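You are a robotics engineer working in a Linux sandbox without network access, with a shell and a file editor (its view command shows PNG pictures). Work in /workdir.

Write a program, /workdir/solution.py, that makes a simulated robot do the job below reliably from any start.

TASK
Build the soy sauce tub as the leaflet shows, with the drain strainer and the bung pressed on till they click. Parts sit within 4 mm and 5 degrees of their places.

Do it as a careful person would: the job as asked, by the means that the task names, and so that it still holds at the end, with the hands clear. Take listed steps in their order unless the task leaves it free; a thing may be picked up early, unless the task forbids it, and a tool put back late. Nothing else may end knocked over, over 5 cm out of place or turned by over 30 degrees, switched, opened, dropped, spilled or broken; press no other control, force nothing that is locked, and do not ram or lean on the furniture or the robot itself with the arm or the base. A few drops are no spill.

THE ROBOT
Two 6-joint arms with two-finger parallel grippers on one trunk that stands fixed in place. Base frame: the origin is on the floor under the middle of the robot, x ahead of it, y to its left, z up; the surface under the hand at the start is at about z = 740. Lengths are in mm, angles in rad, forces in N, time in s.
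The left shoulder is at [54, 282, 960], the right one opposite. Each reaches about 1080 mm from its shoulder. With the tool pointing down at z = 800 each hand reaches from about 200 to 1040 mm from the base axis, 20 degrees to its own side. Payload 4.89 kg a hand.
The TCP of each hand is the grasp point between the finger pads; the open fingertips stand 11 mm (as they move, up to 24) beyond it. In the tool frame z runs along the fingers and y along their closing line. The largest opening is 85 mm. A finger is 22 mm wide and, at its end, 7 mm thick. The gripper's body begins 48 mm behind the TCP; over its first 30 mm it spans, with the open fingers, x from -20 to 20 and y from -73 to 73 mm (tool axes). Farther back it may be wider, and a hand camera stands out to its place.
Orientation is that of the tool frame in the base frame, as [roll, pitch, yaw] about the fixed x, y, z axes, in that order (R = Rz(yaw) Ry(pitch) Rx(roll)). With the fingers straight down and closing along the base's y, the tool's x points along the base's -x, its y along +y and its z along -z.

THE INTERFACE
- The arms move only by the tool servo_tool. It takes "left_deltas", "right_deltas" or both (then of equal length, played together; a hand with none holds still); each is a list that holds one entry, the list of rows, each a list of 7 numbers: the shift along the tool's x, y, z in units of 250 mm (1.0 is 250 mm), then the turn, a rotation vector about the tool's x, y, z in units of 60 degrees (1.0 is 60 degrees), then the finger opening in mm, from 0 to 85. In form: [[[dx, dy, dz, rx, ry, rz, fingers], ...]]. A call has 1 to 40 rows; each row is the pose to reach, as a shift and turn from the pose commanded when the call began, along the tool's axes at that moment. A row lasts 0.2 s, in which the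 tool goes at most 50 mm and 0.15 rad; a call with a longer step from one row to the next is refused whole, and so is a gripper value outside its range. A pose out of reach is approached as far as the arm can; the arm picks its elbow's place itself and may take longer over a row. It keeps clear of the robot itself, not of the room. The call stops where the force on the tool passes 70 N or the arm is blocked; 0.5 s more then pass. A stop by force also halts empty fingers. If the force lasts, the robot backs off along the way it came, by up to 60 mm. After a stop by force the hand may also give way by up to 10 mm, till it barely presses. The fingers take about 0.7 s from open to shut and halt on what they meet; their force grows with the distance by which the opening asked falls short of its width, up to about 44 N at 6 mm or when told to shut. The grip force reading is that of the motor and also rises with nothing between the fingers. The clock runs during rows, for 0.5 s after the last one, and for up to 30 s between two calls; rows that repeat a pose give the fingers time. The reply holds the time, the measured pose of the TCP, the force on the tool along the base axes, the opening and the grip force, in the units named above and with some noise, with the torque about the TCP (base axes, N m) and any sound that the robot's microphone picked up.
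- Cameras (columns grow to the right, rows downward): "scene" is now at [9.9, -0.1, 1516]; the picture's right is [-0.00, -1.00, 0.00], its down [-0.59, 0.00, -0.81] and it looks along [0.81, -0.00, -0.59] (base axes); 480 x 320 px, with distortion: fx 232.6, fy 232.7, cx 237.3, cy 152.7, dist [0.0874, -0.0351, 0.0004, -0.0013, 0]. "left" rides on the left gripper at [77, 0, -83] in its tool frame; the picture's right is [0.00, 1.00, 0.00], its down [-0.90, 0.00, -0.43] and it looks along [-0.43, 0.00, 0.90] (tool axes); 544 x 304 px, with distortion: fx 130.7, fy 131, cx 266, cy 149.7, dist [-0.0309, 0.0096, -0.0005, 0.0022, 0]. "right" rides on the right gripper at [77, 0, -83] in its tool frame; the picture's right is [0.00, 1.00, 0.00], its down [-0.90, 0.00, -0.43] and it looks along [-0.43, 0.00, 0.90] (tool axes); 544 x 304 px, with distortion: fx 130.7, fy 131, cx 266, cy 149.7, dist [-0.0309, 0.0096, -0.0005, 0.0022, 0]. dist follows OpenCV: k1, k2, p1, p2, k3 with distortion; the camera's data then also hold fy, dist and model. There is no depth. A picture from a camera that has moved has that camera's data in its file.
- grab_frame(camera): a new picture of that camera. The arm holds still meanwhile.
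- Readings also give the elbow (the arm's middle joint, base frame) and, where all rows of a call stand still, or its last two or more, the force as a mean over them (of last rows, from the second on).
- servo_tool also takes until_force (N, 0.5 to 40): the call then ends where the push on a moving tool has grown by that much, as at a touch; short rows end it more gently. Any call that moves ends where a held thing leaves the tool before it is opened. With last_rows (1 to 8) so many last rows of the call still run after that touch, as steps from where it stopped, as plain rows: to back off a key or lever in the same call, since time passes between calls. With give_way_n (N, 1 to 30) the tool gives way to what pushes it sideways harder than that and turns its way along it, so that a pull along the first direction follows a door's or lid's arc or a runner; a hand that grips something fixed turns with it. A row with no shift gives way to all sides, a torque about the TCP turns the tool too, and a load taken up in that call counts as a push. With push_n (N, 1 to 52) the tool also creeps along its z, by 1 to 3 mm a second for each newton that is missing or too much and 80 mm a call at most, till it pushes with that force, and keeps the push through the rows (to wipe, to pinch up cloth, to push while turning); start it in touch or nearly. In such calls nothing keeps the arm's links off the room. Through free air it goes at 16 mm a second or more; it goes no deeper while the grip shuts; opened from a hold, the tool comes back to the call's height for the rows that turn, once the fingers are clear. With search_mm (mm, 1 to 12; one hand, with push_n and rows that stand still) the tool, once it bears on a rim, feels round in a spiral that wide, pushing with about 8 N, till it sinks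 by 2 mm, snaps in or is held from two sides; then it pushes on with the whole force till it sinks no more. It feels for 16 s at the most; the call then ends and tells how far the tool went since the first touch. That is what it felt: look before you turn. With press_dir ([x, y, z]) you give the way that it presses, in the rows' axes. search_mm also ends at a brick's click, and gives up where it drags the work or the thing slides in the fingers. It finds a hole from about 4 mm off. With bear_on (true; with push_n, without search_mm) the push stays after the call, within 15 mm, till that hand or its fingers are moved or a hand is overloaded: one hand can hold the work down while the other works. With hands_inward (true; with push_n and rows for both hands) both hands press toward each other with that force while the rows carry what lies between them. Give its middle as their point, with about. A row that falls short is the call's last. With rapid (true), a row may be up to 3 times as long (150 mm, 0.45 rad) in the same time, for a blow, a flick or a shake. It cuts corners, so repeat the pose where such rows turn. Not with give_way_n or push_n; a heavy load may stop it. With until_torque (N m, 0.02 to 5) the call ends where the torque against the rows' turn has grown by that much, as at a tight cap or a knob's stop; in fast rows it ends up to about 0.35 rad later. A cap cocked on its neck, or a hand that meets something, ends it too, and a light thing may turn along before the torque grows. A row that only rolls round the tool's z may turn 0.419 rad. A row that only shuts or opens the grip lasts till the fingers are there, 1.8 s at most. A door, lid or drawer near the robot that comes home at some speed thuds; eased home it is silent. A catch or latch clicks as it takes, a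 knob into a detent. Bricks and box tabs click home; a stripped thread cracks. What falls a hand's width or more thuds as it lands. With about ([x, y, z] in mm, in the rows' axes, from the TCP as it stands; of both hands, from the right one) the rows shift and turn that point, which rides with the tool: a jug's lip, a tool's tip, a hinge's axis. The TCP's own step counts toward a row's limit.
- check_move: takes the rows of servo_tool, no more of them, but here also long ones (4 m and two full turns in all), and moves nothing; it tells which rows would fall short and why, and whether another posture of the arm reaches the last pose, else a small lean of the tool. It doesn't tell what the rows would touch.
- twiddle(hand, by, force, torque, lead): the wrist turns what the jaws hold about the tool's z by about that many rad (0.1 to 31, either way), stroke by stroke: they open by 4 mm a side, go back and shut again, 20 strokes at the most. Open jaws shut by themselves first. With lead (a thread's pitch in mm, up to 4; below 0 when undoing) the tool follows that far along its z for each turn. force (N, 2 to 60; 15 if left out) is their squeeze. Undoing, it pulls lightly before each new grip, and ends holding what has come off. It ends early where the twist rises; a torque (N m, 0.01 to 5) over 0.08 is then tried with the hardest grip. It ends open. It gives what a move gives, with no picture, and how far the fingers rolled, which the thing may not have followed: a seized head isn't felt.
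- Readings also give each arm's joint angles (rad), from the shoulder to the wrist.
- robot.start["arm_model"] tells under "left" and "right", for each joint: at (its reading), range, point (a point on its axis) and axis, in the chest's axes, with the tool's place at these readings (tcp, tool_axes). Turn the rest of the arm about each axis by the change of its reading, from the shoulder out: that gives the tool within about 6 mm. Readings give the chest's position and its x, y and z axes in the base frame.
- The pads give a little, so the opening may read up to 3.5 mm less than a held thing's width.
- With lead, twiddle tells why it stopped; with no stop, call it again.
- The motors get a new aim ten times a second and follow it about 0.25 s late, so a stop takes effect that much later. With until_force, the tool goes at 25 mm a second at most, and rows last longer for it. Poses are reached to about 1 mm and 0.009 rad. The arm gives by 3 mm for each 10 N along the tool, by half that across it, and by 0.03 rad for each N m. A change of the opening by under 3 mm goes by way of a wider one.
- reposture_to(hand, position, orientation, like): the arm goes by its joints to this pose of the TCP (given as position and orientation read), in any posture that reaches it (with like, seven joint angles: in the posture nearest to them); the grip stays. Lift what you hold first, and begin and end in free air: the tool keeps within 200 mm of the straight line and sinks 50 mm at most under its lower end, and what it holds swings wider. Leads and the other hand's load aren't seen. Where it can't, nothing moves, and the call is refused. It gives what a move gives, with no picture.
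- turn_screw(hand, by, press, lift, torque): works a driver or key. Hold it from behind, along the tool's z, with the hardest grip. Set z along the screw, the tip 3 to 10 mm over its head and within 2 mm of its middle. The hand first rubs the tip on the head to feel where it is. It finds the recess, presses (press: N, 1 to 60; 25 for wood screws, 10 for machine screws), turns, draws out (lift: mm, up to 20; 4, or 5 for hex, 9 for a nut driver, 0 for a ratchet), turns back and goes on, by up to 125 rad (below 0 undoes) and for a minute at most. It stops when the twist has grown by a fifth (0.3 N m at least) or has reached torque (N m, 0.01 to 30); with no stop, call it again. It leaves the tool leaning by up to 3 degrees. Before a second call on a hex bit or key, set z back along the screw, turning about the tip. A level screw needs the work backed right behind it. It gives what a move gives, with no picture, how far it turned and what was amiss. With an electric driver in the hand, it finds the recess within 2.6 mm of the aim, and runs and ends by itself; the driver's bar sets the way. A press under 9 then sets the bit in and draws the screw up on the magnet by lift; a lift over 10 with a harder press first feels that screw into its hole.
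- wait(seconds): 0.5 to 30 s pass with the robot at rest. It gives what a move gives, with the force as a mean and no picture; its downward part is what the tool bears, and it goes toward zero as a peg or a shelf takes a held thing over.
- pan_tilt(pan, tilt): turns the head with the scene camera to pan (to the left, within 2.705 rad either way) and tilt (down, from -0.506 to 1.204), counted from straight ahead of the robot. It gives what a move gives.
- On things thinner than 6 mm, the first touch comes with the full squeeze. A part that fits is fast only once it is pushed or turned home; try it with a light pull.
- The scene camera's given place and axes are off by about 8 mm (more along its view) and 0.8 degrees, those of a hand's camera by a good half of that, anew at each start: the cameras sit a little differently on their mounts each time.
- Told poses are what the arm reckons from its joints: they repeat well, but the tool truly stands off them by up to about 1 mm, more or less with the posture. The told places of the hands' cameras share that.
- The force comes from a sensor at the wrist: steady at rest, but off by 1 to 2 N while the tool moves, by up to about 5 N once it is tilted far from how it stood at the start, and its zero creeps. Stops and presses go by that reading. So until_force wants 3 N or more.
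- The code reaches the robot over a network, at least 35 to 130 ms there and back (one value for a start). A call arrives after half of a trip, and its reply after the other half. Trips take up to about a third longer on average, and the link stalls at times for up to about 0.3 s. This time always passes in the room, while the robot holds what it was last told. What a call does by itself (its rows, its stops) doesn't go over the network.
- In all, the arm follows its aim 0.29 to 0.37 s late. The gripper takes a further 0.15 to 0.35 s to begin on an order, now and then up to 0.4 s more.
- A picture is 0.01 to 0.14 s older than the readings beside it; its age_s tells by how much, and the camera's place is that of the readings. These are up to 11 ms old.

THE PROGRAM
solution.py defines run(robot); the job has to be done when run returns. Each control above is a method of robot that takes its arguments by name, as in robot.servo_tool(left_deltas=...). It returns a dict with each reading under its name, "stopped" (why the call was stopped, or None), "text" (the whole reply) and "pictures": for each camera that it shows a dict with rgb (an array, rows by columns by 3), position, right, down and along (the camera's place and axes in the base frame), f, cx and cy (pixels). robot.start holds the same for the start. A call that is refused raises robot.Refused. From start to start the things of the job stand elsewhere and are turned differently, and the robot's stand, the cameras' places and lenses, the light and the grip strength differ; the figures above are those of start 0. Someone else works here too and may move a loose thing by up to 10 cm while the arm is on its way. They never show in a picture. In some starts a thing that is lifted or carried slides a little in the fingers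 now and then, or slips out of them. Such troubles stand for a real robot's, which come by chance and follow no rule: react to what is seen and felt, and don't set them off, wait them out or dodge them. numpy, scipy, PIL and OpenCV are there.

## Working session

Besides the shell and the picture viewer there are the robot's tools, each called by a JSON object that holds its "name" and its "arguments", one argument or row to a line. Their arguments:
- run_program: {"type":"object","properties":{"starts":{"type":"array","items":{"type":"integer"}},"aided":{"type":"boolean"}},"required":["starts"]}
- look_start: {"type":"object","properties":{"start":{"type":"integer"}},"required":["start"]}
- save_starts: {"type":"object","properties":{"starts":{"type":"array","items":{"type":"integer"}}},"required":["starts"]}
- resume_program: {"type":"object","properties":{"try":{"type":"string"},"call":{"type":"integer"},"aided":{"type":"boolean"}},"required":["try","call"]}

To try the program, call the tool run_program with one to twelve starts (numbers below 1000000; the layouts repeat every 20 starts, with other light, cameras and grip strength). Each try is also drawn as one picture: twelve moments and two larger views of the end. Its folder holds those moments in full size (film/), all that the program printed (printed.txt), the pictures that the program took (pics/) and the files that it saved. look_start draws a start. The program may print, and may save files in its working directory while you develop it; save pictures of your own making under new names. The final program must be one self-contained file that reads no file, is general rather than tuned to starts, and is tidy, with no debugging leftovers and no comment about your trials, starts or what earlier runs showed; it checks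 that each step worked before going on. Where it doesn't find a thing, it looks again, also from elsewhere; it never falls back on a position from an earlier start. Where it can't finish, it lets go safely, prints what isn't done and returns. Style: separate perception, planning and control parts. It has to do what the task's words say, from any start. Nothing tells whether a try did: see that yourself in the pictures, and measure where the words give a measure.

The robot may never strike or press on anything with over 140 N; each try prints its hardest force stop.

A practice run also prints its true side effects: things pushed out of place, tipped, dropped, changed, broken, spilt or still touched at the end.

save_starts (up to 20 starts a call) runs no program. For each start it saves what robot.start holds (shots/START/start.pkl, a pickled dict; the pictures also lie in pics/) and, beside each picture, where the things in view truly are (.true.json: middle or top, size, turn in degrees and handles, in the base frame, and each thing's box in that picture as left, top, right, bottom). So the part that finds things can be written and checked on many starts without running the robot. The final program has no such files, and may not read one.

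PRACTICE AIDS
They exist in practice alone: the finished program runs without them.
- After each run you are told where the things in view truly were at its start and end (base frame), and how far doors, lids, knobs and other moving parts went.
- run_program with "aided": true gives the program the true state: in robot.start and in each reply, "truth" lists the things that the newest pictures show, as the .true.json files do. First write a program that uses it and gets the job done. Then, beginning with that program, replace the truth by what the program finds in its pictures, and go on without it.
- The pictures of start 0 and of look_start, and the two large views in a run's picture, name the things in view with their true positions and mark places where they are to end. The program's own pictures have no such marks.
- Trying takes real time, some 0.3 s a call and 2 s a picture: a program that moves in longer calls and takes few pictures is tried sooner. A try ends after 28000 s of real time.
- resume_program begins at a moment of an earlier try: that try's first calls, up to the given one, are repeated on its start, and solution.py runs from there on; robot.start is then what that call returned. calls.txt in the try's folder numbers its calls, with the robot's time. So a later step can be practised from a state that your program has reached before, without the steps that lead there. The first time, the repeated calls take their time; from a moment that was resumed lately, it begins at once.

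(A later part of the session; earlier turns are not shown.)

```bash
cd /workdir; cat src/d_plan.py
```

```text
# ======================================================================================================
# Planning
# ======================================================================================================

class Stuck(Exception):
    """The job cannot go on."""


class Reach:
    """What one arm can reach, from the lengths of its links."""

    WRIST, HEEL, OFFSET, MOST_STRETCH, MOST_ROLL = 242.0, 100.0, 134.0, 806.0, 166.0

    def __init__(self, side):
        self.sign = 1 if side == "left" else -1
        self.root = np.array([60.0, 420.0 * self.sign, 960.0])

    def _wrist(self, positions, pointing):
        """The wrist's middle, the normal of the arm's plane and the axis of the wrist's middle joint."""
        wrist = positions - self.WRIST * pointing
        x, y, _ = (wrist - self.root).T
        swing = np.arctan2(y, x) + self.sign * np.arcsin(self.OFFSET / np.maximum(np.hypot(x, y), self.OFFSET))
        across = np.stack([-np.sin(swing), np.cos(swing), 0 * swing], -1)
        return wrist, across, unit(np.cross(pointing, across))

    def posture(self, poses):
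        """For each pose: the arm's stretch, the last joint's roll, and points in the wrist and forearm."""
        pointing = poses[:, :3, 2]
        wrist, across, axis = self._wrist(poses[:, :3, 3], pointing)
        heel = wrist - self.HEEL * axis
        forearm = heel + self.sign * self.OFFSET * across
        stretch = np.linalg.norm(forearm - self.root, axis=1)
        stretch[(np.abs(np.sum(pointing * across, 1)) > 0.93) | (stretch < 250)] = np.inf
        roll = np.degrees(np.arctan2(np.sum(poses[:, :3, 1] * axis, 1), -np.sum(poses[:, :3, 0] * axis, 1)))
        return stretch, roll, np.stack([wrist, heel, forearm, 0.8 * forearm + 0.2 * self.root], 1)

    def strain(self, poses):
        """A cost that grows toward the limits of the arm and is infinite beyond them."""
        stretch, roll, _ = self.posture(poses)
        cost = np.maximum(np.minimum(stretch, 1e4) - 760, 0) / 3 + np.maximum(np.abs(roll) - 140, 0) / 3
        return np.where((stretch < self.MOST_STRETCH) & (np.abs(roll) < self.MOST_ROLL), cost, np.inf)

    def eased(self, pose, most=12):
        """The pose, leant about the fingertips toward the shoulder by as little as brings it within reach."""
        tips = apply(pose, (0, 0, 20))
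        axis = unit(np.cross(tips - self.root, (0, 0, 1)))
        leant = np.array([shift(*tips) @ turn(*angle * axis) @ shift(*-tips) @ pose for angle in range(most + 1)])
        return leant[np.argmax(self.posture(leant)[0] < self.MOST_STRETCH - 1)]

    def poses(self, positions, pointing, roll):
        """Tool poses from where the TCP is, where the fingers point and the last joint's roll."""
        axis, roll = self._wrist(positions, pointing)[2], np.radians(roll)[:, None]
        x = -np.cos(roll) * axis - np.sin(roll) * np.cross(pointing, axis)
        poses = np.tile(np.eye(4), (len(x), 1, 1))
        poses[:, :3] = np.stack([x, np.cross(pointing, x), pointing, positions], -1)
        return poses

    def between(self, start, end, shares):
        """Poses on the straight way from start to end, with the last joint kept within its range."""
        shares = np.asarray(shares, float)
        first, last = self.posture(np.array([start, end]))[1]
        return self.poses(start[:3, 3] + np.outer(shares, end[:3, 3] - start[:3, 3]),
                          unit(start[:3, 2] + np.outer(shares, end[:3, 2] - start[:3, 2])),
                          first + shares * (last - first))

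    def extent(self, start, end):
        """The length of that way, and the angle by which the tool turns on it."""
        poses = self.between(start, end, np.linspace(0, 1, 9))
        turns = Rotation.from_matrix(poses[:-1, :3, :3].transpose(0, 2, 1) @ poses[1:, :3, :3]).magnitude()
        return np.linalg.norm(end[:3, 3] - start[:3, 3]), 8 * np.degrees(turns.max())

    def leg(self, start, end, step):
        """That way as rows that start and end gently."""
        length, angle = self.extent(start, end)
        rows = max(length / step, angle / 8.2)
        speeds = np.ones(1) if rows < 0.5 else np.r_[0.5, np.ones(int(np.ceil(rows)) - 1), 0.5]
        return self.between(start, end, np.cumsum(speeds) / speeds.sum())


class Room:
    """How high everything on the table stands, in cells of 1 mm."""

    CORNER, SIZE, LEAFLET = np.array([400.0, -700.0]), np.array([800, 1400]), 975.0

    def __init__(self, things, floor=TABLE):
        """things are (shape, pose); behind them all the leaflet leans back."""
        slope = TABLE + 1.73 * (np.arange(self.SIZE[0]) + self.CORNER[0] - self.LEAFLET)
        self.heights = np.repeat(np.clip(slope, floor, 1010).astype(np.float32)[:, None], self.SIZE[1], 1)
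        self.grown = {}
        for shape, pose in things:
            for block in shape.blocks:
                self._add(block, shift(*-self.CORNER) @ pose)

    def _add(self, block, pose):
        corners, normals = apply(pose, np.vstack([block.low, block.high])), block.normals @ pose[:3, :3].T
        low, high = np.clip([corners[:, :2].min(0), corners[:, :2].max(0) + 2], 0, self.SIZE - 1).astype(int)
        patch = self.heights[low[0]:high[0] + 1, low[1]:high[1] + 1]
        outline = cv2.convexHull(np.round(16 * (corners[:, :2] - low)[:, ::-1]).astype(np.int32))
        covered = cv2.fillConvexPoly(np.zeros(patch.shape, np.uint8), outline, 1, shift=4) > 0
        x, y = (np.arange(low[k], high[k] + 1) - pose[k, 3] for k in (0, 1))
        upward = normals[:, 2] > 0.2
        tops = [(offset - normal[0] * x[:, None] - normal[1] * y) / normal[2]
                for normal, offset in zip(normals[upward], block.offsets[upward])]
        np.maximum(patch, pose[2, 3] + np.min(tops, 0), out=patch, where=covered, casting="unsafe")

    def spare(self, points, margin):
        """How high the points are above whatever stands within the margin of them; a margin below 0 shrinks it."""
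        if margin not in self.grown:
            kernel = cv2.getStructuringElement(cv2.MORPH_ELLIPSE if margin < 8 else cv2.MORPH_RECT,
                                               (2 * abs(margin) + 1,) * 2)
            self.grown[margin] = (cv2.dilate if margin >= 0 else cv2.erode)(self.heights, kernel)
        cells = np.clip((points[..., :2] - self.CORNER + 0.5).astype(int), 0, self.SIZE - 1)
        return points[..., 2] - self.grown[margin][cells[..., 0], cells[..., 1]]

    def bears(self, skin):
        """Whether a part with this skin would rest on something: it neither floats nor sinks in."""
        return self.spare(skin, 3).min() < 3.5 and np.mean(self.spare(skin, -3) < -3.5) < 0.02

    def clear(self, poses, skin, margin, above=1):
        """For each pose, whether the skin stays that far above all that stands within the margin of it."""
        poses = np.reshape(poses, (-1, 4, 4))
        return np.concatenate([self.spare(apply_all(some, skin), margin).min(1, initial=np.inf) >= above
                               for some in np.array_split(poses, 1 + len(poses) // 100)])

    def allows(self, reach, poses, skin, margin, above=None):
        """Whether the arm reaches all these poses, with the skin that far from everything."""
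        poses = np.reshape(poses, (-1, 4, 4))
        return (np.isfinite(reach.strain(poses)).all() and self.spare(reach.posture(poses)[2], 55).min() >= 68
                and self.clear(poses, skin, margin, margin if above is None else above).all())


def plan_route(reach, room, start, goal, skin):
    """Stations of a free way from start to goal: straight up, across and straight down. None if there is none."""
    def stations(pose, margin):
        lifted = [pose] + [reach.eased(raised(pose, height), height // 10)
                           for height in (15, 30, 50, 75, 105, 140, 180, 230, 290)]
        return [pose for pose in lifted if room.allows(reach, pose, skin, margin)]

    def is_free(first, second, margin):
        length, angle = reach.extent(first, second)
        shares = np.linspace(0, 1, 3 + int((length + 2.5 * angle) / 12))
        return all(room.allows(reach, reach.between(first, second, part), skin, margin)
                   for part in (shares[::4], shares))

    def length(way):
        return np.linalg.norm(np.diff([pose[:3, 3] for pose in way], axis=0), axis=1).sum()

    for margin in (12, 6):
        ways = []
        for first, last in itertools.product(stations(start, margin), stations(goal, margin)):
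            ways.append([start, first, last, goal])
            middle = reach.between(first, last, [0.5])[0]
            for back, up in ((0, 60), (90, 20), (180, 60)):
                ways.append([start, first, shift(-back, 0, up) @ middle, last, goal])
        ways.sort(key=lambda way: length(way) + 60 * len(way))
        for way in ways[:12] + ways[12::len(ways) // 30 + 1]:
            if all(is_free(*pair, margin) for pair in zip(way[1:-2], way[2:-1])):
                return [pose for before, pose in zip(way, way[1:]) if not np.allclose(before, pose)]
    return None


def plan_look(reach, room, skin, point, distance, roll=0.0, lean=0, origin=CAMERA):
    """A free pose with the point that far ahead of the origin, a place on the hand; None if there is none.

    The hand leans back toward its shoulder by `lean`, or by as much more as it needs to get there.
    """
    outward = unit((point - reach.root) * [1, 1, 0])
    for more, farther in itertools.product(range(0, 45, 5), (0, 20, 45, 80, 125)):
        angle = np.radians(lean + more)
        pointing = np.sin(angle) * outward - [0, 0, np.cos(angle)]
        pose = reach.poses((point - (distance + farther) * pointing)[None], pointing[None], [roll])[0]
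        pose = pose @ shift(*-origin[:3])
        if room.allows(reach, pose, skin, 12) and reach.strain(pose[None])[0] < 12:
            return pose
    return None


class Step:
    """One part's way into a seat.

    It ends at one of the places, which are in the frame of the thing of the kind `on`. The hand brings the part
    to the entry, which lies `aside` from the mouth of the seat, then to the mouth, and pushes it in by `depth`
    along `way`, with one of the forces after the other. Where it meets the rim, the hand feels round with the
    force `feel`. The part is in once the hand is within `slack` of its place; the hand may go on `beyond` that.
    A hoop is let go `slide` above its place. neighbours are the sides of a stave on which others stand.
    """

    def __init__(self, name, kind, on, places, depth, forces, way=(0, 0, -1), aside=(0, 0, 6), feel=5, slack=3.2,
                 beyond=8.0, slide=0.0, clicks=False, neighbours=()):
        self.name, self.kind, self.on, self.depth, self.forces = name, kind, on, depth, forces
        self.places = np.array([place @ turn(z=angle) for place in places for angle in range(0, 360, kind.symmetry or 15)])
        self.way, self.aside, self.feel, self.slack = np.array(way, float), np.array(aside, float), feel, slack
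        self.beyond, self.slide, self.clicks, self.neighbours = beyond, slide, clicks, neighbours
        self.fixture = TUB if on in PARTS else on

    def base(self, bench):
        return bench.the(self.on).pose if self.on else np.eye(4)

    def stations(self, bench, places):
        """The poses above those places at the entry, at the mouth and where the hand lets go."""
        end = np.array([0, 0, self.slide])
        mouth = end - (self.depth + 3) * self.way
        return [self.base(bench) @ shift(*offset) @ places for offset in (mouth + self.aside, mouth, end)]


def stave_steps(angles):
    """Each stave comes in from the side where no neighbour stands yet, the last one from outside."""
    steps, taken = [], set()
    for angle in angles:
        left, right = (angle + 30) % 360 in taken, (angle - 30) % 360 in taken
        aside = apply(turn(z=angle), (30, 0, 6) if left and right else (4, 18 * (right - left), 6))
        steps.append(Step(f"stave {len(steps) + 1}", STAVE, TUB, [slot_pose(angle)], 14, (10, 16), aside=aside, slack=4,
                          neighbours=[1] * left + [-1] * right))
        taken.add(angle % 360)
    return steps


def hoop_step(kind, seat, overlap):
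    """A hoop comes in high, since it may droop, and is let go once it is round the staves' tops by the overlap."""
    return Step(kind.name, kind, TUB, [shift(z=DRUM_TOP + seat)], overlap, (4,), aside=(0, 0, 40), feel=0, beyond=0,
                slide=STAVE_TOP - seat - overlap)


LEAFLET = [
    Step("drain strainer", STRAINER, TUB, [shift(z=DRUM_TOP)], 9, (9, 15, 25), clicks=True),
    Step("drip dish", DISH, TUB, [shift(DISH_PLACE, 0, BOARD_TOP + 2)], 4, (4, 7), slack=2.6),
    Step("spigot", SPIGOT, TUB, [shift(-DRUM_RADIUS, 0, SPIGOT_HEIGHT)], 30, (3,), (1, 0, 0), (-8, 0, 0), 3, 5.5, 1.5),
    Step("spigot key", KEY, SPIGOT, [shift(-20, 0, 9)], 16, (5, 8), feel=3),
    *stave_steps((0, -30, -60, -90, 30, 60, 90, 120, 150, 240, 210, 180)),
    hoop_step(BROAD_HOOP, 0, 7),
    hoop_step(NARROW_HOOP, STAVE_STEP, 4),
    Step("lid", LID, TUB, [shift(z=DRUM_TOP + STAVE_TOP)], 6, (5, 8)),
    Step("bung", BUNG, LID, [shift(z=8)], 12, (9, 15, 25), clicks=True),
]


def stages(kind):
    """Steps that set a fallen part down to be gripped anew, the most useful first."""
    spots = [upright(x, y, TABLE, yaw) for x in (690, 790) for y in (-555, 455) for yaw in range(0, 360, 45)]
    steps = [Step("the table", kind, None, [spot @ rest for spot in spots], 0, (4,), aside=(0, 0, 10), feel=0, slack=6)
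             for rest in kind.rests]
    if kind is STAVE:
        places = [upright(x, y, GROOVE_TOP, yaw) for x in GROOVES for y in range(-120, 121, 12) for yaw in (0, 180)]
        steps.insert(0, Step("a groove", kind, STAVE_TRAY, places, 14, (6, 9), slack=4))
    return steps


class Carry:
    """A plan for one part: the arm, its grip with the tool's pose in the part's frame, and the step's place."""

    def __init__(self, arm, thing, grip, tool, step, place):
        self.arm, self.thing, self.grip, self.tool, self.step, self.place = arm, thing, grip, tool, step, place
        self.stood = thing.stands and grip in thing.kind.grips

    def stations(self, bench):
        return self.step.stations(bench, self.place @ self.tool)

    def skin(self):
        """The hand with the part, and for a hoop also where it would be if it drooped."""
        kind = self.thing.kind
        part = apply(inverse(self.tool), kind.skin)
        drooped = [apply(droop(part.mean(0), 18), part)] if kind in HOOPS else []
        return np.vstack([hand_skin(self.grip.width), part, *drooped])

    def hover(self):
        """The pose from which the part is looked at, with the fingertips just above it."""
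        pick = self.thing.pose @ self.tool
        lowest = apply(pick, hand_skin(self.grip.opening))[:, 2].min()
        return self.arm.reach.eased(raised(pick, apply(self.thing.pose, self.thing.kind.skin)[:, 2].max() + 14 - lowest))


MARGINS = ((5, 0), (2, 4), (1, 10))


def posture_costs(reach, poses, cleared):
    """The cost of standing at these poses and of the way from there to the cleared ones."""
    lean = np.degrees(np.arccos(np.clip(-poses[:, 2, 2], -1, 1)))
    return np.where(lean < 76, lean / 4, np.inf) + reach.strain(poses) + reach.strain(cleared)


def pick_costs(arm, thing, grip, rooms=None):
    """What each of the grip's tool poses costs at the thing. rooms are the room with the thing and without it."""
    picks = thing.pose @ grip.tools
    costs = grip.costs + posture_costs(arm.reach, picks, shift(z=45) @ picks)
    costs += np.abs(arm.reach.posture(picks)[1] - arm.reach.posture(arm.aim[None])[1]) / 40
    costs += 0.1 * max(0, -arm.reach.sign * thing.pose[1, 3])
    for steps in (inverse(failed) @ picks for failed in arm.failed_picks):
        costs += 25 * ((np.linalg.norm(steps[:, :3, 3], axis=1) < 25) & (np.trace(steps, axis1=1, axis2=2) > 3.85))
    if rooms:
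        unsettled = np.flatnonzero(np.isfinite(costs))
        unsettled = unsettled[rooms[0].clear(picks[unsettled], hand_skin(grip.opening), 1)]
        skin, penalties = np.vstack([hand_skin(grip.opening), hand_skin(grip.width)]), np.full(len(costs), np.inf)
        for margin, penalty in MARGINS:
            clear = rooms[1].clear(picks[unsettled], skin, margin)
            penalties[unsettled[clear]], unsettled = penalty, unsettled[~clear]
        costs += penalties
    return costs


def carry_options(arm, bench, thing, grip, step, costs):
    """The ways in which the arm reaches one of the step's places with that grip, cheapest first: their costs,
    the tool's poses in the part's frame and the places. costs are those of the picks."""
    tools, costs = grip.tools[np.isfinite(costs)], costs[np.isfinite(costs)]
    entries, _, ends = (poses.reshape(-1, 4, 4) for poses in step.stations(bench, step.places[:, None] @ tools))
    rolls = np.tile(arm.reach.posture(thing.pose @ tools)[1], len(step.places)) - arm.reach.posture(ends)[1]
    costs = np.tile(costs, len(step.places)) + posture_costs(arm.reach, ends, entries) + np.abs(rolls) / 40
    order = np.argsort(costs)[:np.isfinite(costs).sum()]
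    return costs[order], tools[order % max(len(tools), 1)], step.places[order // max(len(tools), 1)]


def burdens(arms, bench, staves, later_steps):
    """For each of the staves: the least that the later steps cost with the others, if it is used now."""
    def least_cost(arm, stave, step):
        costs, tools, _ = carry_options(arm, bench, stave, *STAVE.grips, step, pick_costs(arm, stave, *STAVE.grips))
        return costs[np.all(np.outer(tools[:, 1, 2], step.neighbours) > -0.2, 1)].min(initial=300)

    costs = np.array([[min(least_cost(arm, stave, step) for arm in arms) for step in later_steps] for stave in staves])
    others = [np.delete(costs, index, 0) for index in range(len(staves))]
    return [table[linear_sum_assignment(table)].sum() for table in others]


def plan_carry(arms, bench, things, step, grips, later_steps=(), leads_on=lambda pose: True):
    """The easiest carry of one of the things to a place of the step, with the hand clear of everything on the
    way. leads_on tells whether the job can go on with the part at that place."""
    room, room_without, trials = bench.room(), functools.lru_cache(2)(bench.room), []
    at_place = room_without(things[0]) if len(things) == 1 else room
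    for thing, burden in zip(things, burdens(arms, bench, things, later_steps)):
        for arm, grip in itertools.product(arms, grips):
            costs, tools, places = carry_options(arm, bench, thing, grip, step,
                                                 pick_costs(arm, thing, grip, (room, room_without(thing))))
            ends = step.stations(bench, places[:4000] @ tools[:4000])[2]
            for k in np.flatnonzero(at_place.clear(ends, hand_skin(grip.release, 4), 1))[:1500 // len(grips)]:
                carry = Carry(arm, thing, grip, tools[k], step, places[k])
                trials += [(costs[k] + 2 * penalty + burden, margin, carry) for margin, penalty in MARGINS]
    refused, dead_ends = set(), []
    for _, margin, carry in sorted(trials, key=lambda trial: trial[0]):
        reach, grip, (entry, mouth, end) = carry.arm.reach, carry.grip, carry.stations(bench)
        part = end @ inverse(carry.tool)
        if (carry in refused or any(step.kind.is_alike(part, pose) for pose in dead_ends)
                or not at_place.allows(reach, end, hand_skin(grip.release), margin, 1)
                or not at_place.allows(reach, [mouth, blend(mouth, entry, 0.5), entry], hand_skin(grip.width), margin, 1)
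                or step not in LEAFLET and not at_place.clear(mouth @ inverse(carry.tool), step.kind.skin, 6).all()):
            continue
        if (Room([(step.kind.shape, part)]).clear(end, hand_skin(grip.release), 1).all()
                and plan_route(reach, room_without(carry.thing), carry.thing.pose @ carry.tool, entry, carry.skin())
                and plan_route(reach, room, carry.arm.aim, carry.hover(), hand_skin(grip.opening))):
            if leads_on(part):
                return carry
            dead_ends.append(part)
        refused.add(carry)
        if len(refused) > 30 or len(dead_ends) > 5:
            break
    return None


def plan_rescue(arms, bench, thing, step, ways_round):
    """The first carry of the few that bring a fallen part to its step's place, by way of some of those stages."""
    carry = plan_carry(arms, bench, [thing], step, thing.kind.all_grips)
    for index, stage in enumerate(ways_round):
        carry = carry or plan_carry(
            arms, bench, [thing], stage, thing.kind.all_grips,
            leads_on=lambda pose: plan_rescue(arms, bench, Thing(thing.kind, pose), step, ways_round[:index]))
    return carry


def plan_step(arms, bench, step, later_steps):
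    """The next carry toward the step. A fallen part comes first, as it may be in the way of the others."""
    things = bench.loose(step.kind)
    standing, fallen = [thing for thing in things if thing.stands], [thing for thing in things if not thing.stands]
    plans = itertools.chain(
        (plan_rescue(arms, bench, thing, step, stages(step.kind)) for thing in fallen),
        (plan_carry(arms, bench, standing, step, step.kind.grips, later_steps) for _ in standing[:1]),
        (plan_rescue(arms, bench, thing, step, stages(step.kind)[:1]) for thing in standing))
    return next(filter(None, plans), None)
```

```bash
cd /workdir; cat src/e_arm.py src/f_job.py
```

```text
# ======================================================================================================
# Control
# ======================================================================================================

class Arm:
    """One arm: the pose it was last told to take (aim), and what it reads."""

    def __init__(self, robot, side, sounds):
        self.robot, self.side, self.sounds = robot, side, sounds
        self.camera, self.failed_picks = Camera(), []
        self.read(robot.start)
        self.aim, self.reach = self.pose, Reach(side)
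        self.opening = float(np.clip(self.gap, 0, 85))

    def listen(self, reply):
        for heard in re.findall(r"heard: (.*)", reply["text"]):
            self.sounds += re.findall(r"\w+", heard)
            note("heard", heard)
        return reply

    def read(self, reply):
        self.reply = self.listen(reply)
        self.pose = shift(*reply[self.side + "_position"])
        self.pose[:3, :3] = Rotation.from_euler("xyz", reply[self.side + "_orientation"]).as_matrix()
        self.force = np.array(reply[self.side + "_force"])
        self.gap = reply[self.side + "_finger_gap"]

    def rows(self, poses):
        steps = [difference(self.aim, pose) for pose in poses]
        return [[*(step[:3] / 250).tolist(), *(step[3:] / 60).tolist(), float(self.opening)] for step in steps]

    def send(self, poses, **options):
        """Plays one row for each pose; tells whether the call ran to its end."""
        self.read(self.robot.servo_tool(**{self.side + "_deltas": [self.rows(poses)]}, **options))
        finished = self.reply["stopped"] is None
        note_stop(self)
        travel = np.linalg.norm(difference(self.aim, poses[-1]))
        resting = len(poses) > 1 and poses[-1] is poses[-2]
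        if not finished or "push_n" in options:
            self.aim = self.pose
        else:
            self.aim = blend(poses[-1], self.pose, min(1.0, travel / 40) if resting else 0.0)
        return finished

    def follow(self, poses, **options):
        """Plays any number of rows, in as few calls as the interface allows."""
        poses = list(poses)
        while poses:
            count = 1
            while count < min(len(poses), 40) and np.linalg.norm(difference(self.aim, poses[count])[3:]) < 160:
                count += 1
            if not self.send(poses[:count], **options):
                return False
            poses = poses[count:]
        return True

    def move(self, *goals, step=48.0, rest=0, **options):
        """Goes straight from goal to goal, by at most `step` mm a row."""
        poses = [self.aim]
        for goal in goals:
            poses += list(self.reach.leg(poses[-1], goal, step))
        return self.follow(poses[1:] + poses[-1:] * rest, **options)

    def set_fingers(self, opening):
        self.opening = opening
        self.send([self.aim] * 2)

    def set_down(self):
        """Lowers what the hand holds till it touches something."""
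        self.move(raised(self.aim, TABLE - self.aim[2, 3]), step=5, until_force=4)

    def wait(self, seconds):
        self.read(self.robot.wait(seconds=seconds))

    def look(self):
        self.seen = self.listen(self.robot.grab_frame(camera=self.side))
        picture = self.seen["pictures"][self.side]
        keep_view(self, picture)
        return View(picture, self.pose, self.gap, self.camera)


# ======================================================================================================
# The job
# ======================================================================================================

class Lost(Exception):
    """Something is not as it was thought to be: the point round which to look, and the part in doubt, if any."""


class Job:
    VIEWS = {"right": ((700, -350), (870, -350), (740, -40)), "left": ((700, 300), (870, 330), (870, 150), (700, 130))}
    MORE_VIEWS = ((620, -200), (780, -520), (920, -200), (620, 0), (780, 240), (620, 420), (920, 440), (940, 60))
    TCP = np.zeros(3)

    def __init__(self, robot):
        self.sounds, self.bench = [], Bench()
        self.arms = [Arm(robot, side, self.sounds) for side in ("right", "left")]
        self.parked, self.doubted, self.troubles = set(), set(), (Stuck, robot.Refused)

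    # Getting about ------------------------------------------------------------------------------------

    def travel(self, arm, goal, room, skin=None, rest=1):
        """Takes the arm to the goal on a free way, more slowly with a load; tells whether it got there."""
        step = 48 if skin is None else 32
        skin = hand_skin(round(arm.opening)) if skin is None else skin
        way = plan_route(arm.reach, room, arm.aim, goal, skin)
        if way is None:
            note("NO WAY", arm.aim[:3, 3], goal[:3, 3])
            return False
        self.parked.discard(arm)
        sabotage(self, arm, way, step)
        return arm.move(*way, step=step, rest=rest) and (not rest or np.linalg.norm(difference(goal, arm.pose)) < 5)

    def park(self, arm, room):
        if arm not in self.parked and self.travel(arm, shift(500, 480 * arm.reach.sign, 1020) @ turn(y=180), room, rest=0):
            self.parked.add(arm)

    def make_way(self, arm, room):
        for other in self.arms:
            if other is not arm:
                self.park(other, room)

    def look_at(self, arm, room, point, distance=250, **how):
        """A picture of the point, in a list; the list is empty where the arm can't get a view of it."""
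        pose = plan_look(arm.reach, room, hand_skin(85), np.array(point, float), distance, **how)
        if pose is None:
            return []
        self.make_way(arm, room)
        arm.opening = 85
        return [arm.look()] if self.travel(arm, pose, room) else []

    def arm_near(self, point):
        return self.arms[int(point[1] > 0)]

    # Finding things -----------------------------------------------------------------------------------

    def survey(self):
        """Finds the tub, calibrates both cameras on it and finds the trays and the parts."""
        high, views = Room([], TRAY + 130), []
        for arm in self.arms:
            for point in self.VIEWS[arm.side]:
                views += self.look_at(arm, high, (*point, TRAY))
            if self.bench.the(TUB) is None:
                self.locate(TUB, views[-1:], high)
            views += self.calibrate(arm, high)
        for kind in TRAYS:
            self.locate(kind, views, high)
        for point in self.MORE_VIEWS:
            self.bench.stock_rack(views)
            for kind in self.bench.missing():
                fit = self.bench.find(kind, views)
                note("found", kind.name, fit.support)
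                if fit.support >= Bench.SURE:
                    self.bench.add(kind, fit.pose)
            if not self.bench.missing():
                return
            views += self.look_at(self.arm_near(point), high, (*point, TRAY))
        self.take_stock(self.bench.the(TUB).middle)

    def locate(self, kind, views, room):
        """Finds the tub or a tray in these pictures, or else in new ones."""
        for point in ((760, -120), (760, 80), (900, -120), (900, 80), (780, -330), (780, 260), None):
            fit = self.bench.find_tub(views[-1:]) if kind is TUB else self.bench.find_tray(kind, views)
            note("located", kind.name, fit.support)
            if fit.support >= Bench.SURE:
                return self.bench.put(kind, fit.pose)
            if point:
                views = views + self.look_at(self.arm_near(point), room, (*point, TRAY))
        raise Stuck(f"the {kind.name} is nowhere to be seen")

    def calibrate(self, arm, room):
        for _ in range(3):
            tub, views = self.bench.the(TUB).pose, []
            for roll, lean in ((0, 40), (-80, 15), (0, 15), (80, 15)):
                views += self.look_at(arm, room, apply(tub, (0, 0, DRUM_TOP)), 90, roll=roll, lean=lean, origin=self.TCP)
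            if len(views) > 2:
                fit = calibrate(views, tub)
                note("calibrated", fit.support, arm.camera.mount_error, fit.pose[:3, 3], heading(fit.pose))
                front = face_front(views, fit.pose)
                if fit.support > 0.8 and front.support > 0.6:
                    self.bench.put(TUB, front.pose)
                    return views
            arm.camera = Camera()
            self.locate(TUB, self.look_at(arm, room, tub[:3, 3]), room)
        raise Stuck(f"the {arm.side} camera can't be calibrated on the tub bottom")

    def take_stock(self, near, suspect=None):
        """Looks round the point, then over the whole table, till every part is accounted for."""
        bench, views, gone = self.bench, [], []
        x, y = np.clip(near[:2], (700, -520), (900, 400))
        rounds = [(self.arm_near(near), around((x, y), 250),
                   [(x + dx, y + dy) for dx, dy in ((0, 0), (-110, -80), (-110, 80), (40, 90), (40, -90))])]
        for arm in sorted(self.arms, key=lambda arm: arm is self.arm_near(near)):
            points = [point for point in self.MORE_VIEWS if self.arm_near(point) is arm]
            rounds.append((arm, around((790, 290 * arm.reach.sign), 350), [*self.VIEWS[arm.side], *points]))
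        self.arms[0].wait(2)
        for (arm, area, points), bar in zip(rounds, (0.6, 0.55, 0.5)):
            room = bench.wary_room()
            fresh = [view for point in points for view in self.look_at(arm, room, (*point, TRAY), 240)]
            views += fresh
            for kind in (TUB, *TRAYS):
                bench.follow(kind, fresh)
            if suspect in bench.things:
                bench.things.remove(suspect)
                gone.append(suspect)
            gone += bench.review(fresh)
            while views and any(self.search(kind, views, area, gone, bar) for kind in bench.missing()):
                pass
            if not bench.missing():
                return
            note("MISSING", [kind.name for kind in bench.missing()])

    def search(self, kind, views, area, gone, bar):
        """Takes a close look at the likeliest places of a missing part; tells whether it was found with a support
        above the bar. It may still be where one of those that are gone was, or have dropped into its seat."""
        bench, step = self.bench, self.to_do()[0]
        seats = [step.base(bench) @ step.places[0]] if step.kind is kind else []
        hints = seats + [thing.pose for thing in gone if thing.kind is kind
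                         and not any(clash(kind, thing.pose, kind.shape, other.pose) for other in bench.loose(kind))]
        for _ in range(2):
            guess = bench.identify(kind, views, area, hints)
            if guess.support < 0.35:
                break
            middle, close = apply(guess.pose, kind.middle), []
            room = Room(bench.solids() + [(kind.shape, raised(guess.pose, 15))], TRAY + 30)
            for roll, lean in ((0, 30), (-100, 10), (100, 10)):
                close += self.look_at(self.arm_near(middle), room, middle, 55 + kind.shape.radius / 3,
                                      roll=roll, lean=lean, origin=self.TCP)
            fit = bench.identify(kind, close + nearest_views(views, middle, 2), around(middle, 50), hints + [guess.pose])
            views += close
            note("searched", kind.name, fit.support, apply(fit.pose, kind.middle), tilt(fit.pose), heading(fit.pose), len(close))
            if fit.support > bar:
                thing = bench.add(kind, fit.pose)
                if any(kind.is_alike(fit.pose, seat, 3.5, 3.5) for seat in seats) and self.has_clicked(step):
                    thing.on, thing.step = step.fixture, step
                return True
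        return False

    # Handling one part --------------------------------------------------------------------------------

    def aim_at(self, carry):
        """Takes the hand over the part and sees from there whether it still lies as it did."""
        arm, thing, room = carry.arm, carry.thing, self.bench.room()
        self.make_way(arm, room)
        arm.opening = carry.grip.opening
        if not self.travel(arm, carry.hover(), room):
            arm.failed_picks.append(thing.pose @ carry.tool)
            raise Lost(arm.pose[:3, 3])
        fit = self.bench.refit(thing, [arm.look()])
        off = difference(thing.pose, fit.pose)
        note("before pick", fit.support, fit.count, off)
        if fit.support < 0.4:
            arm.failed_picks.append(thing.pose @ carry.tool)
            raise Lost(thing.middle, thing)
        thing.pose = thing.pose @ shift(off[0]) if thing.racked and abs(off[1]) < 4 else fit.pose

    def pick(self, carry):
        """Grips the part and lifts it a little, unless it is held back."""
        arm, thing, grip = carry.arm, carry.thing, carry.grip
        pick = thing.pose @ carry.tool
        if arm.move(raised(pick, carry.hover()[2, 3] - pick[2, 3] - 12), pick, step=10, rest=1, until_force=8):
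            arm.set_fingers(0)
            note("gripped", arm.gap, arm.pose[:3, 3] - pick[:3, 3], arm.force)
            if max(grip.width - 3.5, grip.width / 2) < arm.gap < grip.width + 3.5:
                carry.tool = carry.tool @ nudge(difference(pick, arm.pose) * (1, 0, 1, 0, 1, 0))
                free = arm.move(raised(arm.aim, 19), step=5, rest=1, until_force=4)
                note("lifted", free, arm.pose[2, 3] - pick[2, 3], arm.force)
                self.check_hold(carry)
                if free:
                    return
                arm.move(raised(arm.aim, pick[2, 3] - arm.pose[2, 3]), step=5, rest=1, until_force=8)
            arm.set_fingers(grip.opening)
        note("PICK FAILED", arm.pose[:3, 3] - pick[:3, 3], arm.force)
        arm.move(raised(arm.aim, carry.hover()[2, 3] - pick[2, 3]), step=15)
        arm.failed_picks.append(pick)
        raise Lost(thing.middle, thing)

    def check_hold(self, carry):
        arm, thing = carry.arm, carry.thing
        if arm.gap < 0.4 * carry.grip.width or "left the tool" in (arm.reply["stopped"] or ""):
            thing.pose = arm.pose @ inverse(carry.tool)
            note("DROPPED", thing.pose[:3, 3], extra(arm))
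            self.bench.things.remove(thing)
            raise Lost(thing.middle)

    def measure(self, carry):
        """Sees how the part sits in the hand and where its seat is; tells whether the seat was seen."""
        arm, thing, step = carry.arm, carry.thing, carry.step
        view, expected = arm.look(), arm.pose @ inverse(carry.tool)
        fit = examine_held(thing.kind, expected, view, self.bench.solids(thing), 1 if carry.stood else 3)
        slid = np.linalg.norm(difference(expected, fit.pose)[:3]) > 4.5
        known = carry.stood and thing.kind in (STRAINER, KEY) and not slid
        thing.pose, thing.on = expected if known or fit.support < 0.5 else fit.pose, None
        carry.tool = inverse(thing.pose) @ arm.pose
        return step.on is None or self.bench.check(step.fixture, [view])

    def bring(self, carry):
        """Carries the part to its entry and sets it straight there; tells whether it got there."""
        arrived = self.travel(carry.arm, carry.stations(self.bench)[0], self.bench.room(carry.thing), carry.skin())
        self.check_hold(carry)
        for _ in range(3):
            if not (arrived and self.measure(carry)):
                return False
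            entry = carry.stations(self.bench)[0]
            if np.abs(difference(carry.arm.aim, entry)).max() < 5:
                break
            carry.arm.move(entry, step=10, rest=1, until_force=6)
            self.check_hold(carry)
        return True

    def has_clicked(self, step):
        """Whether the part was heard to click home and not to come off since, if it is one that clicks."""
        return not step.clicks or [sound for sound in self.sounds if sound in ("snap", "pop")][-1:] == ["snap"]

    def push(self, carry, end, way):
        """Pushes till the part goes no farther; gives how far it is short of its place."""
        arm, step = carry.arm, carry.step
        short = (end[:3, 3] - arm.pose[:3, 3]) @ way
        for count, force in enumerate(step.forces + step.forces[-1:]):
            arm.move(shift(*way * (short + step.beyond)) @ arm.aim, step=4, rest=1, until_force=force)
            self.check_hold(carry)
            before, short = short, (end[:3, 3] - arm.pose[:3, 3]) @ way
            note("push", force, short, arm.pose[:3, 3] - end[:3, 3], arm.force)
            on_rim, at_rest = count and short > step.depth - 2, count and before - short < 0.4
            if on_rim or (short < 0.7 or at_rest) and self.has_clicked(step):
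                break
        return short

    def seat(self, carry):
        """Pushes the part into its seat, feeling round where it meets the rim; tells whether it is in."""
        arm, step = carry.arm, carry.step
        for width in (4, 6, 8, 8):
            (_, mouth, end), way = carry.stations(self.bench), step.base(self.bench)[:3, :3] @ step.way
            arm.move(mouth, step=8, rest=1, until_force=6)
            note("mouth", width, arm.pose[:3, 3] - mouth[:3, 3], arm.force)
            self.check_hold(carry)
            short = self.push(carry, end, way)
            if short > step.slack and step.feel:
                arm.send([arm.aim] * 2, push_n=step.feel, search_mm=width, press_dir=(way @ arm.aim[:3, :3]).tolist())
                note("SEARCH", arm.pose[:3, 3] - end[:3, 3], arm.force, extra(arm))
                short = self.push(carry, end, way)
            if short <= step.slack and self.has_clicked(step):
                return True
            arm.move(shift(*way * min(short - step.depth - 9, -5)) @ arm.aim, step=8, rest=1)
            self.check_hold(carry)
            self.measure(carry)
        return False

    def let_go(self, carry):
        arm, thing = carry.arm, carry.thing
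        thing.pose = arm.pose @ inverse(carry.tool)
        arm.set_fingers(carry.grip.release)
        arm.move(carry.hover(), step=15, rest=1)

    def put_back(self, carry, pose):
        """Returns the part to where it lay, or else sets it down on what is below it."""
        carry.step, carry.place = Step("its old place", carry.thing.kind, None, [pose], 14, (5,), feel=3), pose
        if not (self.bring(carry) and self.seat(carry)):
            carry.arm.set_down()
        self.let_go(carry)

    def confirm(self, carry):
        """Sees whether the part sits on its place, with the hand off it."""
        thing, step, views = carry.thing, carry.step, [carry.arm.look()]
        if step.on:
            self.bench.check(step.fixture, views)
        thing.pose, thing.on = step.base(self.bench) @ carry.place, step.fixture
        note_truth(carry.arm, thing, self.bench.the(TUB).pose)
        if not (self.bench.sits(thing, views) and self.has_clicked(step)):
            raise Lost(thing.middle, thing)
        thing.step = step if step in LEAFLET else None

    def carry_out(self, carry):
        thing, step = carry.thing, carry.step
        note("==", step.name, carry.arm.side, thing.pose[:2, 3], 180 - tilt(carry.tool), carry.grip.width, carry.arm.reply["time_s"])
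        self.sounds.clear()
        self.aim_at(carry)
        origin = thing.pose
        self.pick(carry)
        if not (self.bring(carry) and self.seat(carry)):
            seat = carry.stations(self.bench)[2][:3, 3]
            note("PUT BACK")
            carry.arm.failed_picks.append(origin @ carry.tool)
            self.put_back(carry, origin)
            raise Lost(seat)
        self.let_go(carry)
        self.confirm(carry)

    # The whole ----------------------------------------------------------------------------------------

    def to_do(self):
        return [step for step in LEAFLET if not any(thing.step is step for thing in self.bench.things)]

    def advance(self):
        """Does the next step of the leaflet, or brings a fallen part nearer to it."""
        step, *later = self.to_do()
        for looked_again in (False, True):
            carry = plan_step(self.arms, self.bench, step, [other for other in later if other.kind is step.kind])
            if carry:
                return self.carry_out(carry)
            note("NO PLAN", step.name)
            if not looked_again:
                thing = next(iter(self.bench.loose(step.kind)), None)
                self.take_stock((thing or self.bench.the(TUB)).middle, thing)
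                if self.to_do()[:1] != [step]:
                    return None
        raise Stuck(f"no hand can bring the {step.kind.name} to its place" if self.bench.loose(step.kind)
                    else f"the {step.kind.name} is nowhere to be seen")

    def inspect(self):
        """Looks the finished tub over, in case a part that shows from outside has been knocked off its place."""
        bench, arm = self.bench, self.arm_near(self.bench.the(TUB).middle)
        for kinds in ((BUNG, LID, NARROW_HOOP), (KEY, SPIGOT, DISH, BROAD_HOOP)):
            views = self.look_at(arm, bench.room(), bench.the(kinds[0]).middle, 50, lean=30, origin=self.TCP)
            bench.check(TUB, views)
            for thing in map(bench.the, kinds):
                if thing.kind not in self.doubted and not bench.sits(thing, views):
                    thing.step = None
                    self.doubted.add(thing.kind)
                    raise Lost(thing.middle, thing)

    def build(self):
        """Does the leaflet's steps in their order, and takes stock whenever something is amiss."""
        for _ in range(3 * len(LEAFLET)):
            checkpoint(self)
            try:
                if not self.to_do():
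                    return self.inspect()
                self.advance()
            except Lost as lost:
                self.take_stock(*lost.args)
        raise Stuck("too much went wrong")

    def withdraw(self):
        """Sets down whatever a hand still holds and takes both hands out of the way."""
        for arm in self.arms:
            if arm.opening == 0 and arm.gap > 1:
                arm.set_down()
                arm.set_fingers(min(arm.gap + 12, 85))
            self.park(arm, self.bench.room() if not self.to_do() else self.bench.wary_room())

    def run(self):
        try:
            if not restore(self):
                self.survey()
            self.build()
            print("The tub is built.")
        except self.troubles as trouble:
            print(f"Stopped: {trouble}. Not done: {', '.join(step.name for step in self.to_do()) or 'the last check'}.")
        self.withdraw()
```

```bash
cd /workdir; cat src/y_dbg.py src/z_run.py x/inject.py; cat /tmp/t.py; cat dev.py; cat ev.sh lg.sh ed.py; ls runs
```

```text
import os, pickle
np.set_printoptions(precision=1, suppress=True, linewidth=170)
VIEW_COUNT = itertools.count()
CALLS = [0]


def note(*items):
    with open("log.txt", "a") as file:
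        print(*["%.2f" % item if isinstance(item, (float, np.floating)) else item for item in items], file=file)


def extra(arm):
    return " | ".join(line for line in arm.reply["text"].split("\n") if not line.startswith(
        ("left_", "right_", "time_s", "chest", "head", "truth", "left j", "right j")))[:400]


def note_stop(arm):
    stop = arm.reply["stopped"]
    if stop and "as much as was asked" not in stop:
        note("STOP", stop, arm.force)


def keep_view(arm, picture):
    number = next(VIEW_COUNT)
    note("  view", number, arm.reply["time_s"])
    picture = dict(picture, truth=arm.seen.get("truth"))
    pickle.dump(dict(picture, tool=arm.pose, gap=arm.gap, side=arm.side, camera=vars(arm.camera)), open(f"v{number}.pkl", "wb"))


def note_truth(arm, thing, tub):
    truth = arm.seen.get("truth")
    if truth:
        things = truth["things"] if isinstance(truth, dict) else truth
        middle = apply(thing.pose, (thing.kind.skin.min(0) + thing.kind.skin.max(0)) / 2)
        near = min(things, key=lambda t: np.linalg.norm(t["centre"] - middle))
        base = [t for t in things if t["name"] == "tub bottom"]
        note("  truth", near["name"], (near["centre"] - middle) @ thing.pose[:3, :3], near["yaw"] + 90 - heading(thing.pose), near.get("size"),
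             "tub", base and base[0]["centre"] - apply(tub, (-36, 0, 40)))


class Counting:
    def __init__(self, robot):
        self._robot = robot

    def __getattr__(self, name):
        value = getattr(self._robot, name)
        if name in ("start", "Refused"):
            return value

        def call(*a, **k):
            CALLS[0] += 1
            return value(*a, **k)
        return call


CHECKS = itertools.count()


def checkpoint(job):
    number = next(CHECKS)
    note("checkpoint", number, "call", CALLS[0])
    name = lambda kind: kind and kind.name
    state = dict(calls=CALLS[0], sounds=list(job.sounds),
                 things=[(t.kind.name, t.pose, name(t.on), t.step and LEAFLET.index(t.step)) for t in job.bench.things],
                 arms=[(a.aim, a.opening, vars(a.camera), a in job.parked) for a in job.arms])
    pickle.dump(state, open(f"cp{number}.pkl", "wb"))


KINDS = {kind.name: kind for kind in (TUB, STAVE_TRAY, HOOP_TRAY, *PARTS)}


def load_things(state):
    things = []
    for name, pose, on, step in state["things"]:
        things.append(Thing(KINDS[name], pose, KINDS.get(on)))
        things[-1].step = None if step is None else LEAFLET[step]
    return things


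def restore(job):
    if job.arms[0].robot.start["time_s"] < 1:
        return False
    state = pickle.load(open(open("/workdir/resume.txt").read().strip(), "rb"))
    job.bench.things, CALLS[0] = load_things(state), state["calls"]
    for arm, (aim, opening, camera, parked) in zip(job.arms, state["arms"]):
        arm.aim, arm.opening = aim, opening
        vars(arm.camera).update(camera)
        if parked:
            job.parked.add(arm)
    return True


def sabotage(job, arm, way, step):
    pass


def run(robot):
    Job(Counting(robot)).run()


ARMED = []


def sabotage(job, arm, way, step):
    if step != 32 or not ARMED:
        return
    carry, poses = ARMED.pop(), [arm.aim]
    for goal in way:
        poses += list(arm.reach.leg(poses[-1], goal, step))
    poses = poses[1:] + poses[-1:] * 3
    k = RNG.integers(0, len(poses) - 2)
    note("INJECT row", k, "of", len(poses))
    if k > 6:
        arm.follow(poses[:k - 5]); poses, k = poses[k - 5:], 5
    rows = arm.rows(poses[:k + 5])
    for row in rows[max(k - 1, 0):]:
        row[6] = float(carry.grip.width + 12)
    arm.read(arm.robot.servo_tool(**{arm.side + "_deltas": [rows]}))
    arm.aim, arm.opening = arm.pose, carry.grip.width + 12
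    arm.gap = 0
    job.check_hold(carry)


def run(robot):
    global RNG
    RNG = np.random.default_rng(int(robot.start["left_position"][0] * 10 + robot.start["right_position"][0] * 1000))
    job = Job(Counting(robot))
    others = [0, 1, 2, 3, 16, 17, 18, 19]
    chosen = [LEAFLET[k] for k in [*RNG.choice(range(4, 16), STAVE_DROPS, replace=False), *RNG.choice(others, OTHER_DROPS, replace=False)]]
    if robot.start["time_s"] > 1 and not os.path.exists("/workdir/inject_on_resume"):
        chosen = []
    plain = job.carry_out

    def carry_out(carry):
        ARMED[:] = [carry] * (carry.step in chosen)
        if ARMED:
            chosen.remove(carry.step)
        plain(carry)

    job.carry_out = carry_out
    job.run()


STAVE_DROPS, OTHER_DROPS = 2, 3
exec(open('/workdir/dev.py').read())
LOG=[]; note=lambda *a:LOG.append(a)
for st in (1,3,6,7,8,9,10,11):
    t=time.time(); b,V=surveyed(f'018_start{st}'); LOG.clear(); out=[]
    for k in (STAVE_TRAY,HOOP_TRAY):
        f=b.find_tray(k,V); b.put(k,f.pose); out+=['%s %s %.1f'%(np.sort(LOG[-1][1])[::-1][:3].round(),f.pose[:3,3].round(1),heading(f.pose))]
    b.stock_rack(V); R=np.array([np.r_[l[1],l[2][:3]] for l in LOG if l[0]=='rack'])
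    print(st,*out,'\n   rack min sup %.2f'%R[:,0].min(),'mean',R[:,1:].mean(0),'max',np.abs(R[:,1:]).max(0),end=' ')
    for k in (LID,BROAD_HOOP,NARROW_HOOP,DISH,BUNG,SPIGOT,STRAINER,KEY):
        f=b.find(k,V); print(k.name[:3],'%.2f'%f.support,end=' ')
        if f.pose is not None: b.things.append(Thing(k,f.pose))
    print('%.0fs'%(time.time()-t))
import pickle,glob,sys,os
from PIL import Image
from mont import mont
for f in sorted(glob.glob('/workdir/src/[a-y]_*.py')): exec(compile(open(f).read(),f,'exec'))
np.set_printoptions(precision=2,suppress=True,linewidth=170)
MOUNT=np.eye(4); MOUNT[:3,:3]=Rotation.from_matrix(np.array([[0,1,0],[-.903,0,-.4297],[-.4297,0,.903]]).T).as_matrix(); MOUNT[:3,3]=77,0,-83
H2={'right':np.array([1.057, -3.512, 3.21, 0.57*.573, -0.018*.573, -0.492*.573]),'left':np.array([3.736, 2.914, 5.36, 0.144*.573, -0.248*.573, -0.478*.573])}
def cam(m):
    c=Camera(); c.mount_error=m; return c
def V2(n,run='runs/006_start2'):
    p=pickle.load(open(f'{run}/{n}.pkl','rb'))
    side=p.get('side') or ('left' if n.split('_')[0] in('lid','bung','dish','stave') else 'right')
    v=View(p,np.eye(4),p.get('gap',85),cam(H2[side])); v.tool=v.told@inverse(MOUNT); return v
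def overlay(view,items,s=5,size=None,name='',reach=1.5,cen=None,gamma=.7,screens=()):
    E=[(Edges(view,sh,po,reach,screens),po) for sh,po in items]
    uv=np.concatenate([view.project(apply(po,e.points)) for e,po in E])
    if not len(uv): uv=np.concatenate([view.project(apply(po,sh.points)) for sh,po in items])
    c=(uv.min(0)+uv.max(0))/2 if cen is None else view.project(np.array(cen,float))
    if s is None: s=min(np.array(size)/(np.ptp(uv,axis=0)+14))
    size=size or (400,400)
    M=np.array([[-s,0,s*c[0]+size[0]/2],[0,-s,s*c[1]+size[1]/2]])
    im=cv2.warpAffine(view.rgb,M,size,flags=cv2.INTER_CUBIC)
    im=np.ascontiguousarray((255*np.clip(im,0,1)**gamma).astype(np.uint8))
    for e,po in E:
        if not len(e.points): continue
        m=e.misses(inverse(view.pose)@po)
        for q,ok in zip(view.project(apply(po,e.points))@M[:,:2].T+M[:,2],(np.abs(m)<.7)&(e.strength>.05)):
            cv2.circle(im,(int(q[0]*16),int(q[1]*16)),14,(0,255,255) if ok else (255,0,255),-1,cv2.LINE_AA,4)
    cv2.putText(im,name,(3,12),0,.45,(255,0,0),1)
    return im
def show(ims,cols=4,out='v/a.png'): mont(ims,out=out,cols=cols,crop=None,s=1,rot=False)
def fitdims(make,views,x0,spread,reaches=(2.5,2,1.5,1.5,1.2)):
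    """make(x)->(shape,pose); linearised by re-matching nearest points"""
    x=np.array(x0,float); spread=np.array(spread,float)
    for reach in reaches:
        sh,po=make(x); E=[Edges(v,sh,po,reach) for v in views]; W=apply(po,sh.points)
        D=[]
        for k in range(len(x)):
            s2,p2=make(x+1e-4*np.eye(len(x))[k]); W2=apply(p2,s2.points)
            from scipy.spatial import cKDTree
            d,j=cKDTree(W2).query(W); D.append((W2[j]-W)/1e-4*(d<1e-2)[:,None])
        D=np.array(D); xl=x.copy()
        def res(y):
            Wy=W+np.tensordot(y-xl,D,1)
            return np.concatenate([np.sum((e.view.project(Wy[e.index])-e.found)*e.across,1) for e in E])
        x,cov=solve(res,x,spread,np.concatenate([e.weight for e in E]),.5*reach,np.array(x0,float))
    return x,np.sqrt(np.diag(cov))
import json,time
def startviews(st):
    d=pickle.load(open(f'shots/{st}/start.pkl','rb')); out=[]
    for s in ('left','right'):
        v=View(d['pictures'][s],np.eye(4),85,Camera()); v.tool=v.told@inverse(MOUNT); out.append(v)
    return out
def truetub(st):
    t=json.load(open(f'shots/{st%20}/pics/000_scene.true.json'))['things'][0]
    return upright(*t['centre'][:2],740,t['yaw']+90)@shift(36)
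def loadview(f,m):
    p=pickle.load(open(f,'rb')); return View(p,p['tool'],p['gap'],m)
def survey(st):
    r=f'runs/011_start{st}'; S=[];C=[]; tubs=[]
    for side in ('right','left'):
        m=Camera(); c=[loadview(f,m) for f in sorted(glob.glob(f'{r}/{side}_c*.pkl'))]; tubs.append(calibrate(c,truetub(st)).pose)
        C+=c; S+=[loadview(f,m) for f in sorted(glob.glob(f'{r}/{side}_s*.pkl'))]
    return S,C,tubs
def camof(d):
    c=Camera(); c.__dict__.update(d)
    if 'colour_doubt' not in d: c.drum_colour=np.array([[1,.5,0],[0,1,-.25],[0,0,1]])@c.drum_colour; c.colour_doubt=np.zeros(3)
    return c
def RV(run,n):
    p=pickle.load(open(f'/workdir/runs/{run}/v{n}.pkl','rb')); c=camof(p['camera']); return View(p,p['tool'],p['gap'],c)
def raw(view,cen,s=4,size=(400,400),name='',gamma=.7):
    c=view.project(np.array(cen,float)); M=np.array([[-s,0,s*c[0]+size[0]/2],[0,-s,s*c[1]+size[1]/2]])
    im=np.ascontiguousarray((255*np.clip(cv2.warpAffine(view.rgb,M,size,flags=cv2.INTER_CUBIC),0,1)**gamma).astype(np.uint8)); cv2.putText(im,name,(3,12),0,.45,(255,0,0),1); return im
note=lambda *a:None
def fitdims(make,views,x0,spread,reaches=(3,2.5,2,1.5,1.5,1.2),poses=None):
    """make(x)->(shape,pose); poses: optional per-view frame"""
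    from scipy.spatial import cKDTree
    x0=np.array(x0,float); x=x0.copy(); spread=np.array(spread,float); poses=poses or [np.eye(4)]*len(views)
    for reach in reaches:
        sh,po=make(x); E=[Edges(v,sh,P@po,reach) for v,P in zip(views,poses)]; W=apply(po,sh.points); D=[]
        for k in range(len(x)):
            s2,p2=make(x+1e-4*np.eye(len(x))[k]); W2=apply(p2,s2.points)
            d,j=cKDTree(W2).query(W); D.append((W2[j]-W)/1e-4*(d<1e-2)[:,None])
        D=np.array(D); xl=x.copy()
        def res(y):
            Wy=W+np.tensordot(y+x0-xl,D,1)
            return np.concatenate([np.sum((e.view.project(apply(P,Wy[e.index]))-e.found)*e.across,1) for e,P in zip(E,poses)])
        x=x0+solve(res,x-x0,spread,np.concatenate([e.weight for e in E]),.5*reach)
    return x,np.mean(np.abs(res(x-x0))<.5)
def calviews(run):
    out=[];P=[]
    for ns in ((3,4,5,6),(11,12,13,14)):
        c=Camera(); V=[RV(run,n) for n in ns]
        for v in V: v.camera=c
        f=calibrate(V,truetub(int(run.split('start')[1]))); out+=V; P+=[f.pose]*4
    return out,P
def loadcp(run,k):
    st=pickle.load(open(f'/workdir/runs/{run}/cp{k}.pkl','rb')); b=Bench(); b.things=load_things(st)
    class A: pass
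    arms=[]
    for side,(aim,op,cam,pk) in zip(('right','left'),st['arms']):
        a=A(); a.failed_picks=[]; a.side=side; a.aim=aim; a.opening=op; a.reach=Reach(side); a.camera=camof(cam); arms.append(a)
    return b,arms
def truth(run,n):
    t=pickle.load(open(f'/workdir/runs/{run}/v{n}.pkl','rb'))['truth']; return t['things'] if isinstance(t,dict) else t
def surveyed(run,nv=15):
    V=[RV(run,n) for n in range(nv)]
    for v in V[:7]: v.camera=V[7].camera if 0 else RV(run,[n for n in range(15,40) if pickle.load(open(f'/workdir/runs/{run}/v{n}.pkl','rb'))['side']=='right'][0]).camera
    cl=RV(run,[n for n in range(15,50) if pickle.load(open(f'/workdir/runs/{run}/v{n}.pkl','rb'))['side']=='left'][0]).camera
    for v in V[7:]: v.camera=cl
    b=Bench(); b.things.append(Thing(TUB,pickle.load(open(f'/workdir/runs/{run}/cp0.pkl','rb'))['tub'])); return b,V
#!/bin/bash
# ev.sh run : the events of a run's log
for d in /workdir/runs/$1*; do echo "-- $(basename $d): $(cat $d/printed.txt | head -c 150)"
awk '/^checkpoint/{cp=$2" "$4} /^== /{last=$0; n=n>0?n-1:0; if(n>0||/a groove|the table/)print "["cp"]",$0; next} /DROPPED|FAILED|PUT BACK|NO WAY|NO PLAN|MISSING|searched|^gone|^STOP.*(force|block)|before pick 0\.[0-3]/{if(last&&n==0)print "["cp"]",last; last=""; n=2; print "   ",$0}' $d/log.txt | sed -E 's/ +/ /g; s/\[ /[/g; s/ \]/]/g; s/ ?(heard: [a-z, ]*)?\|? ?stopped in.*//' | cut -c1-${W:-110}; done
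#!/bin/bash
# lg.sh run from-pattern [lines]
grep -v "^found\|^front\|^checkpoint" /workdir/runs/$1/log.txt | sed -n "/${2:-== }/,\$p" | sed -E 's/ +/ /g; s/\[ /[/g; s/ \]/]/g' | cut -c1-${W:-330} | head -${3:-50}
def sub(f,a,b):
    f='/workdir/src/'+f; s=open(f).read(); assert s.count(a)==1,(f,a,s.count(a)); open(f,'w').write(s.replace(a,b))
002_start0
003_start0
004_start2
005_start2
006_start2
007_start2
008_start2
009_start2
010_start2
011_start0
011_start12
011_start4
011_start5
012_start0
012_start12
012_start2
014_start12
014_start13
014_start2
014_start20
015_start12
015_start13
015_start2
015_start20
016_start12
016_start13
016_start2
016_start20
017_start2
018_start1
018_start10
018_start11
018_start3
018_start6
018_start7
018_start8
018_start9
019_start0
019_start1
019_start2
019_start3
019_start4
019_start5
019_start6
019_start7
020_start14
020_start15
020_start16
020_start17
020_start18
020_start19
020_start24
020_start25
021_start19
021_start21
021_start22
021_start23
021_start26
021_start27
```

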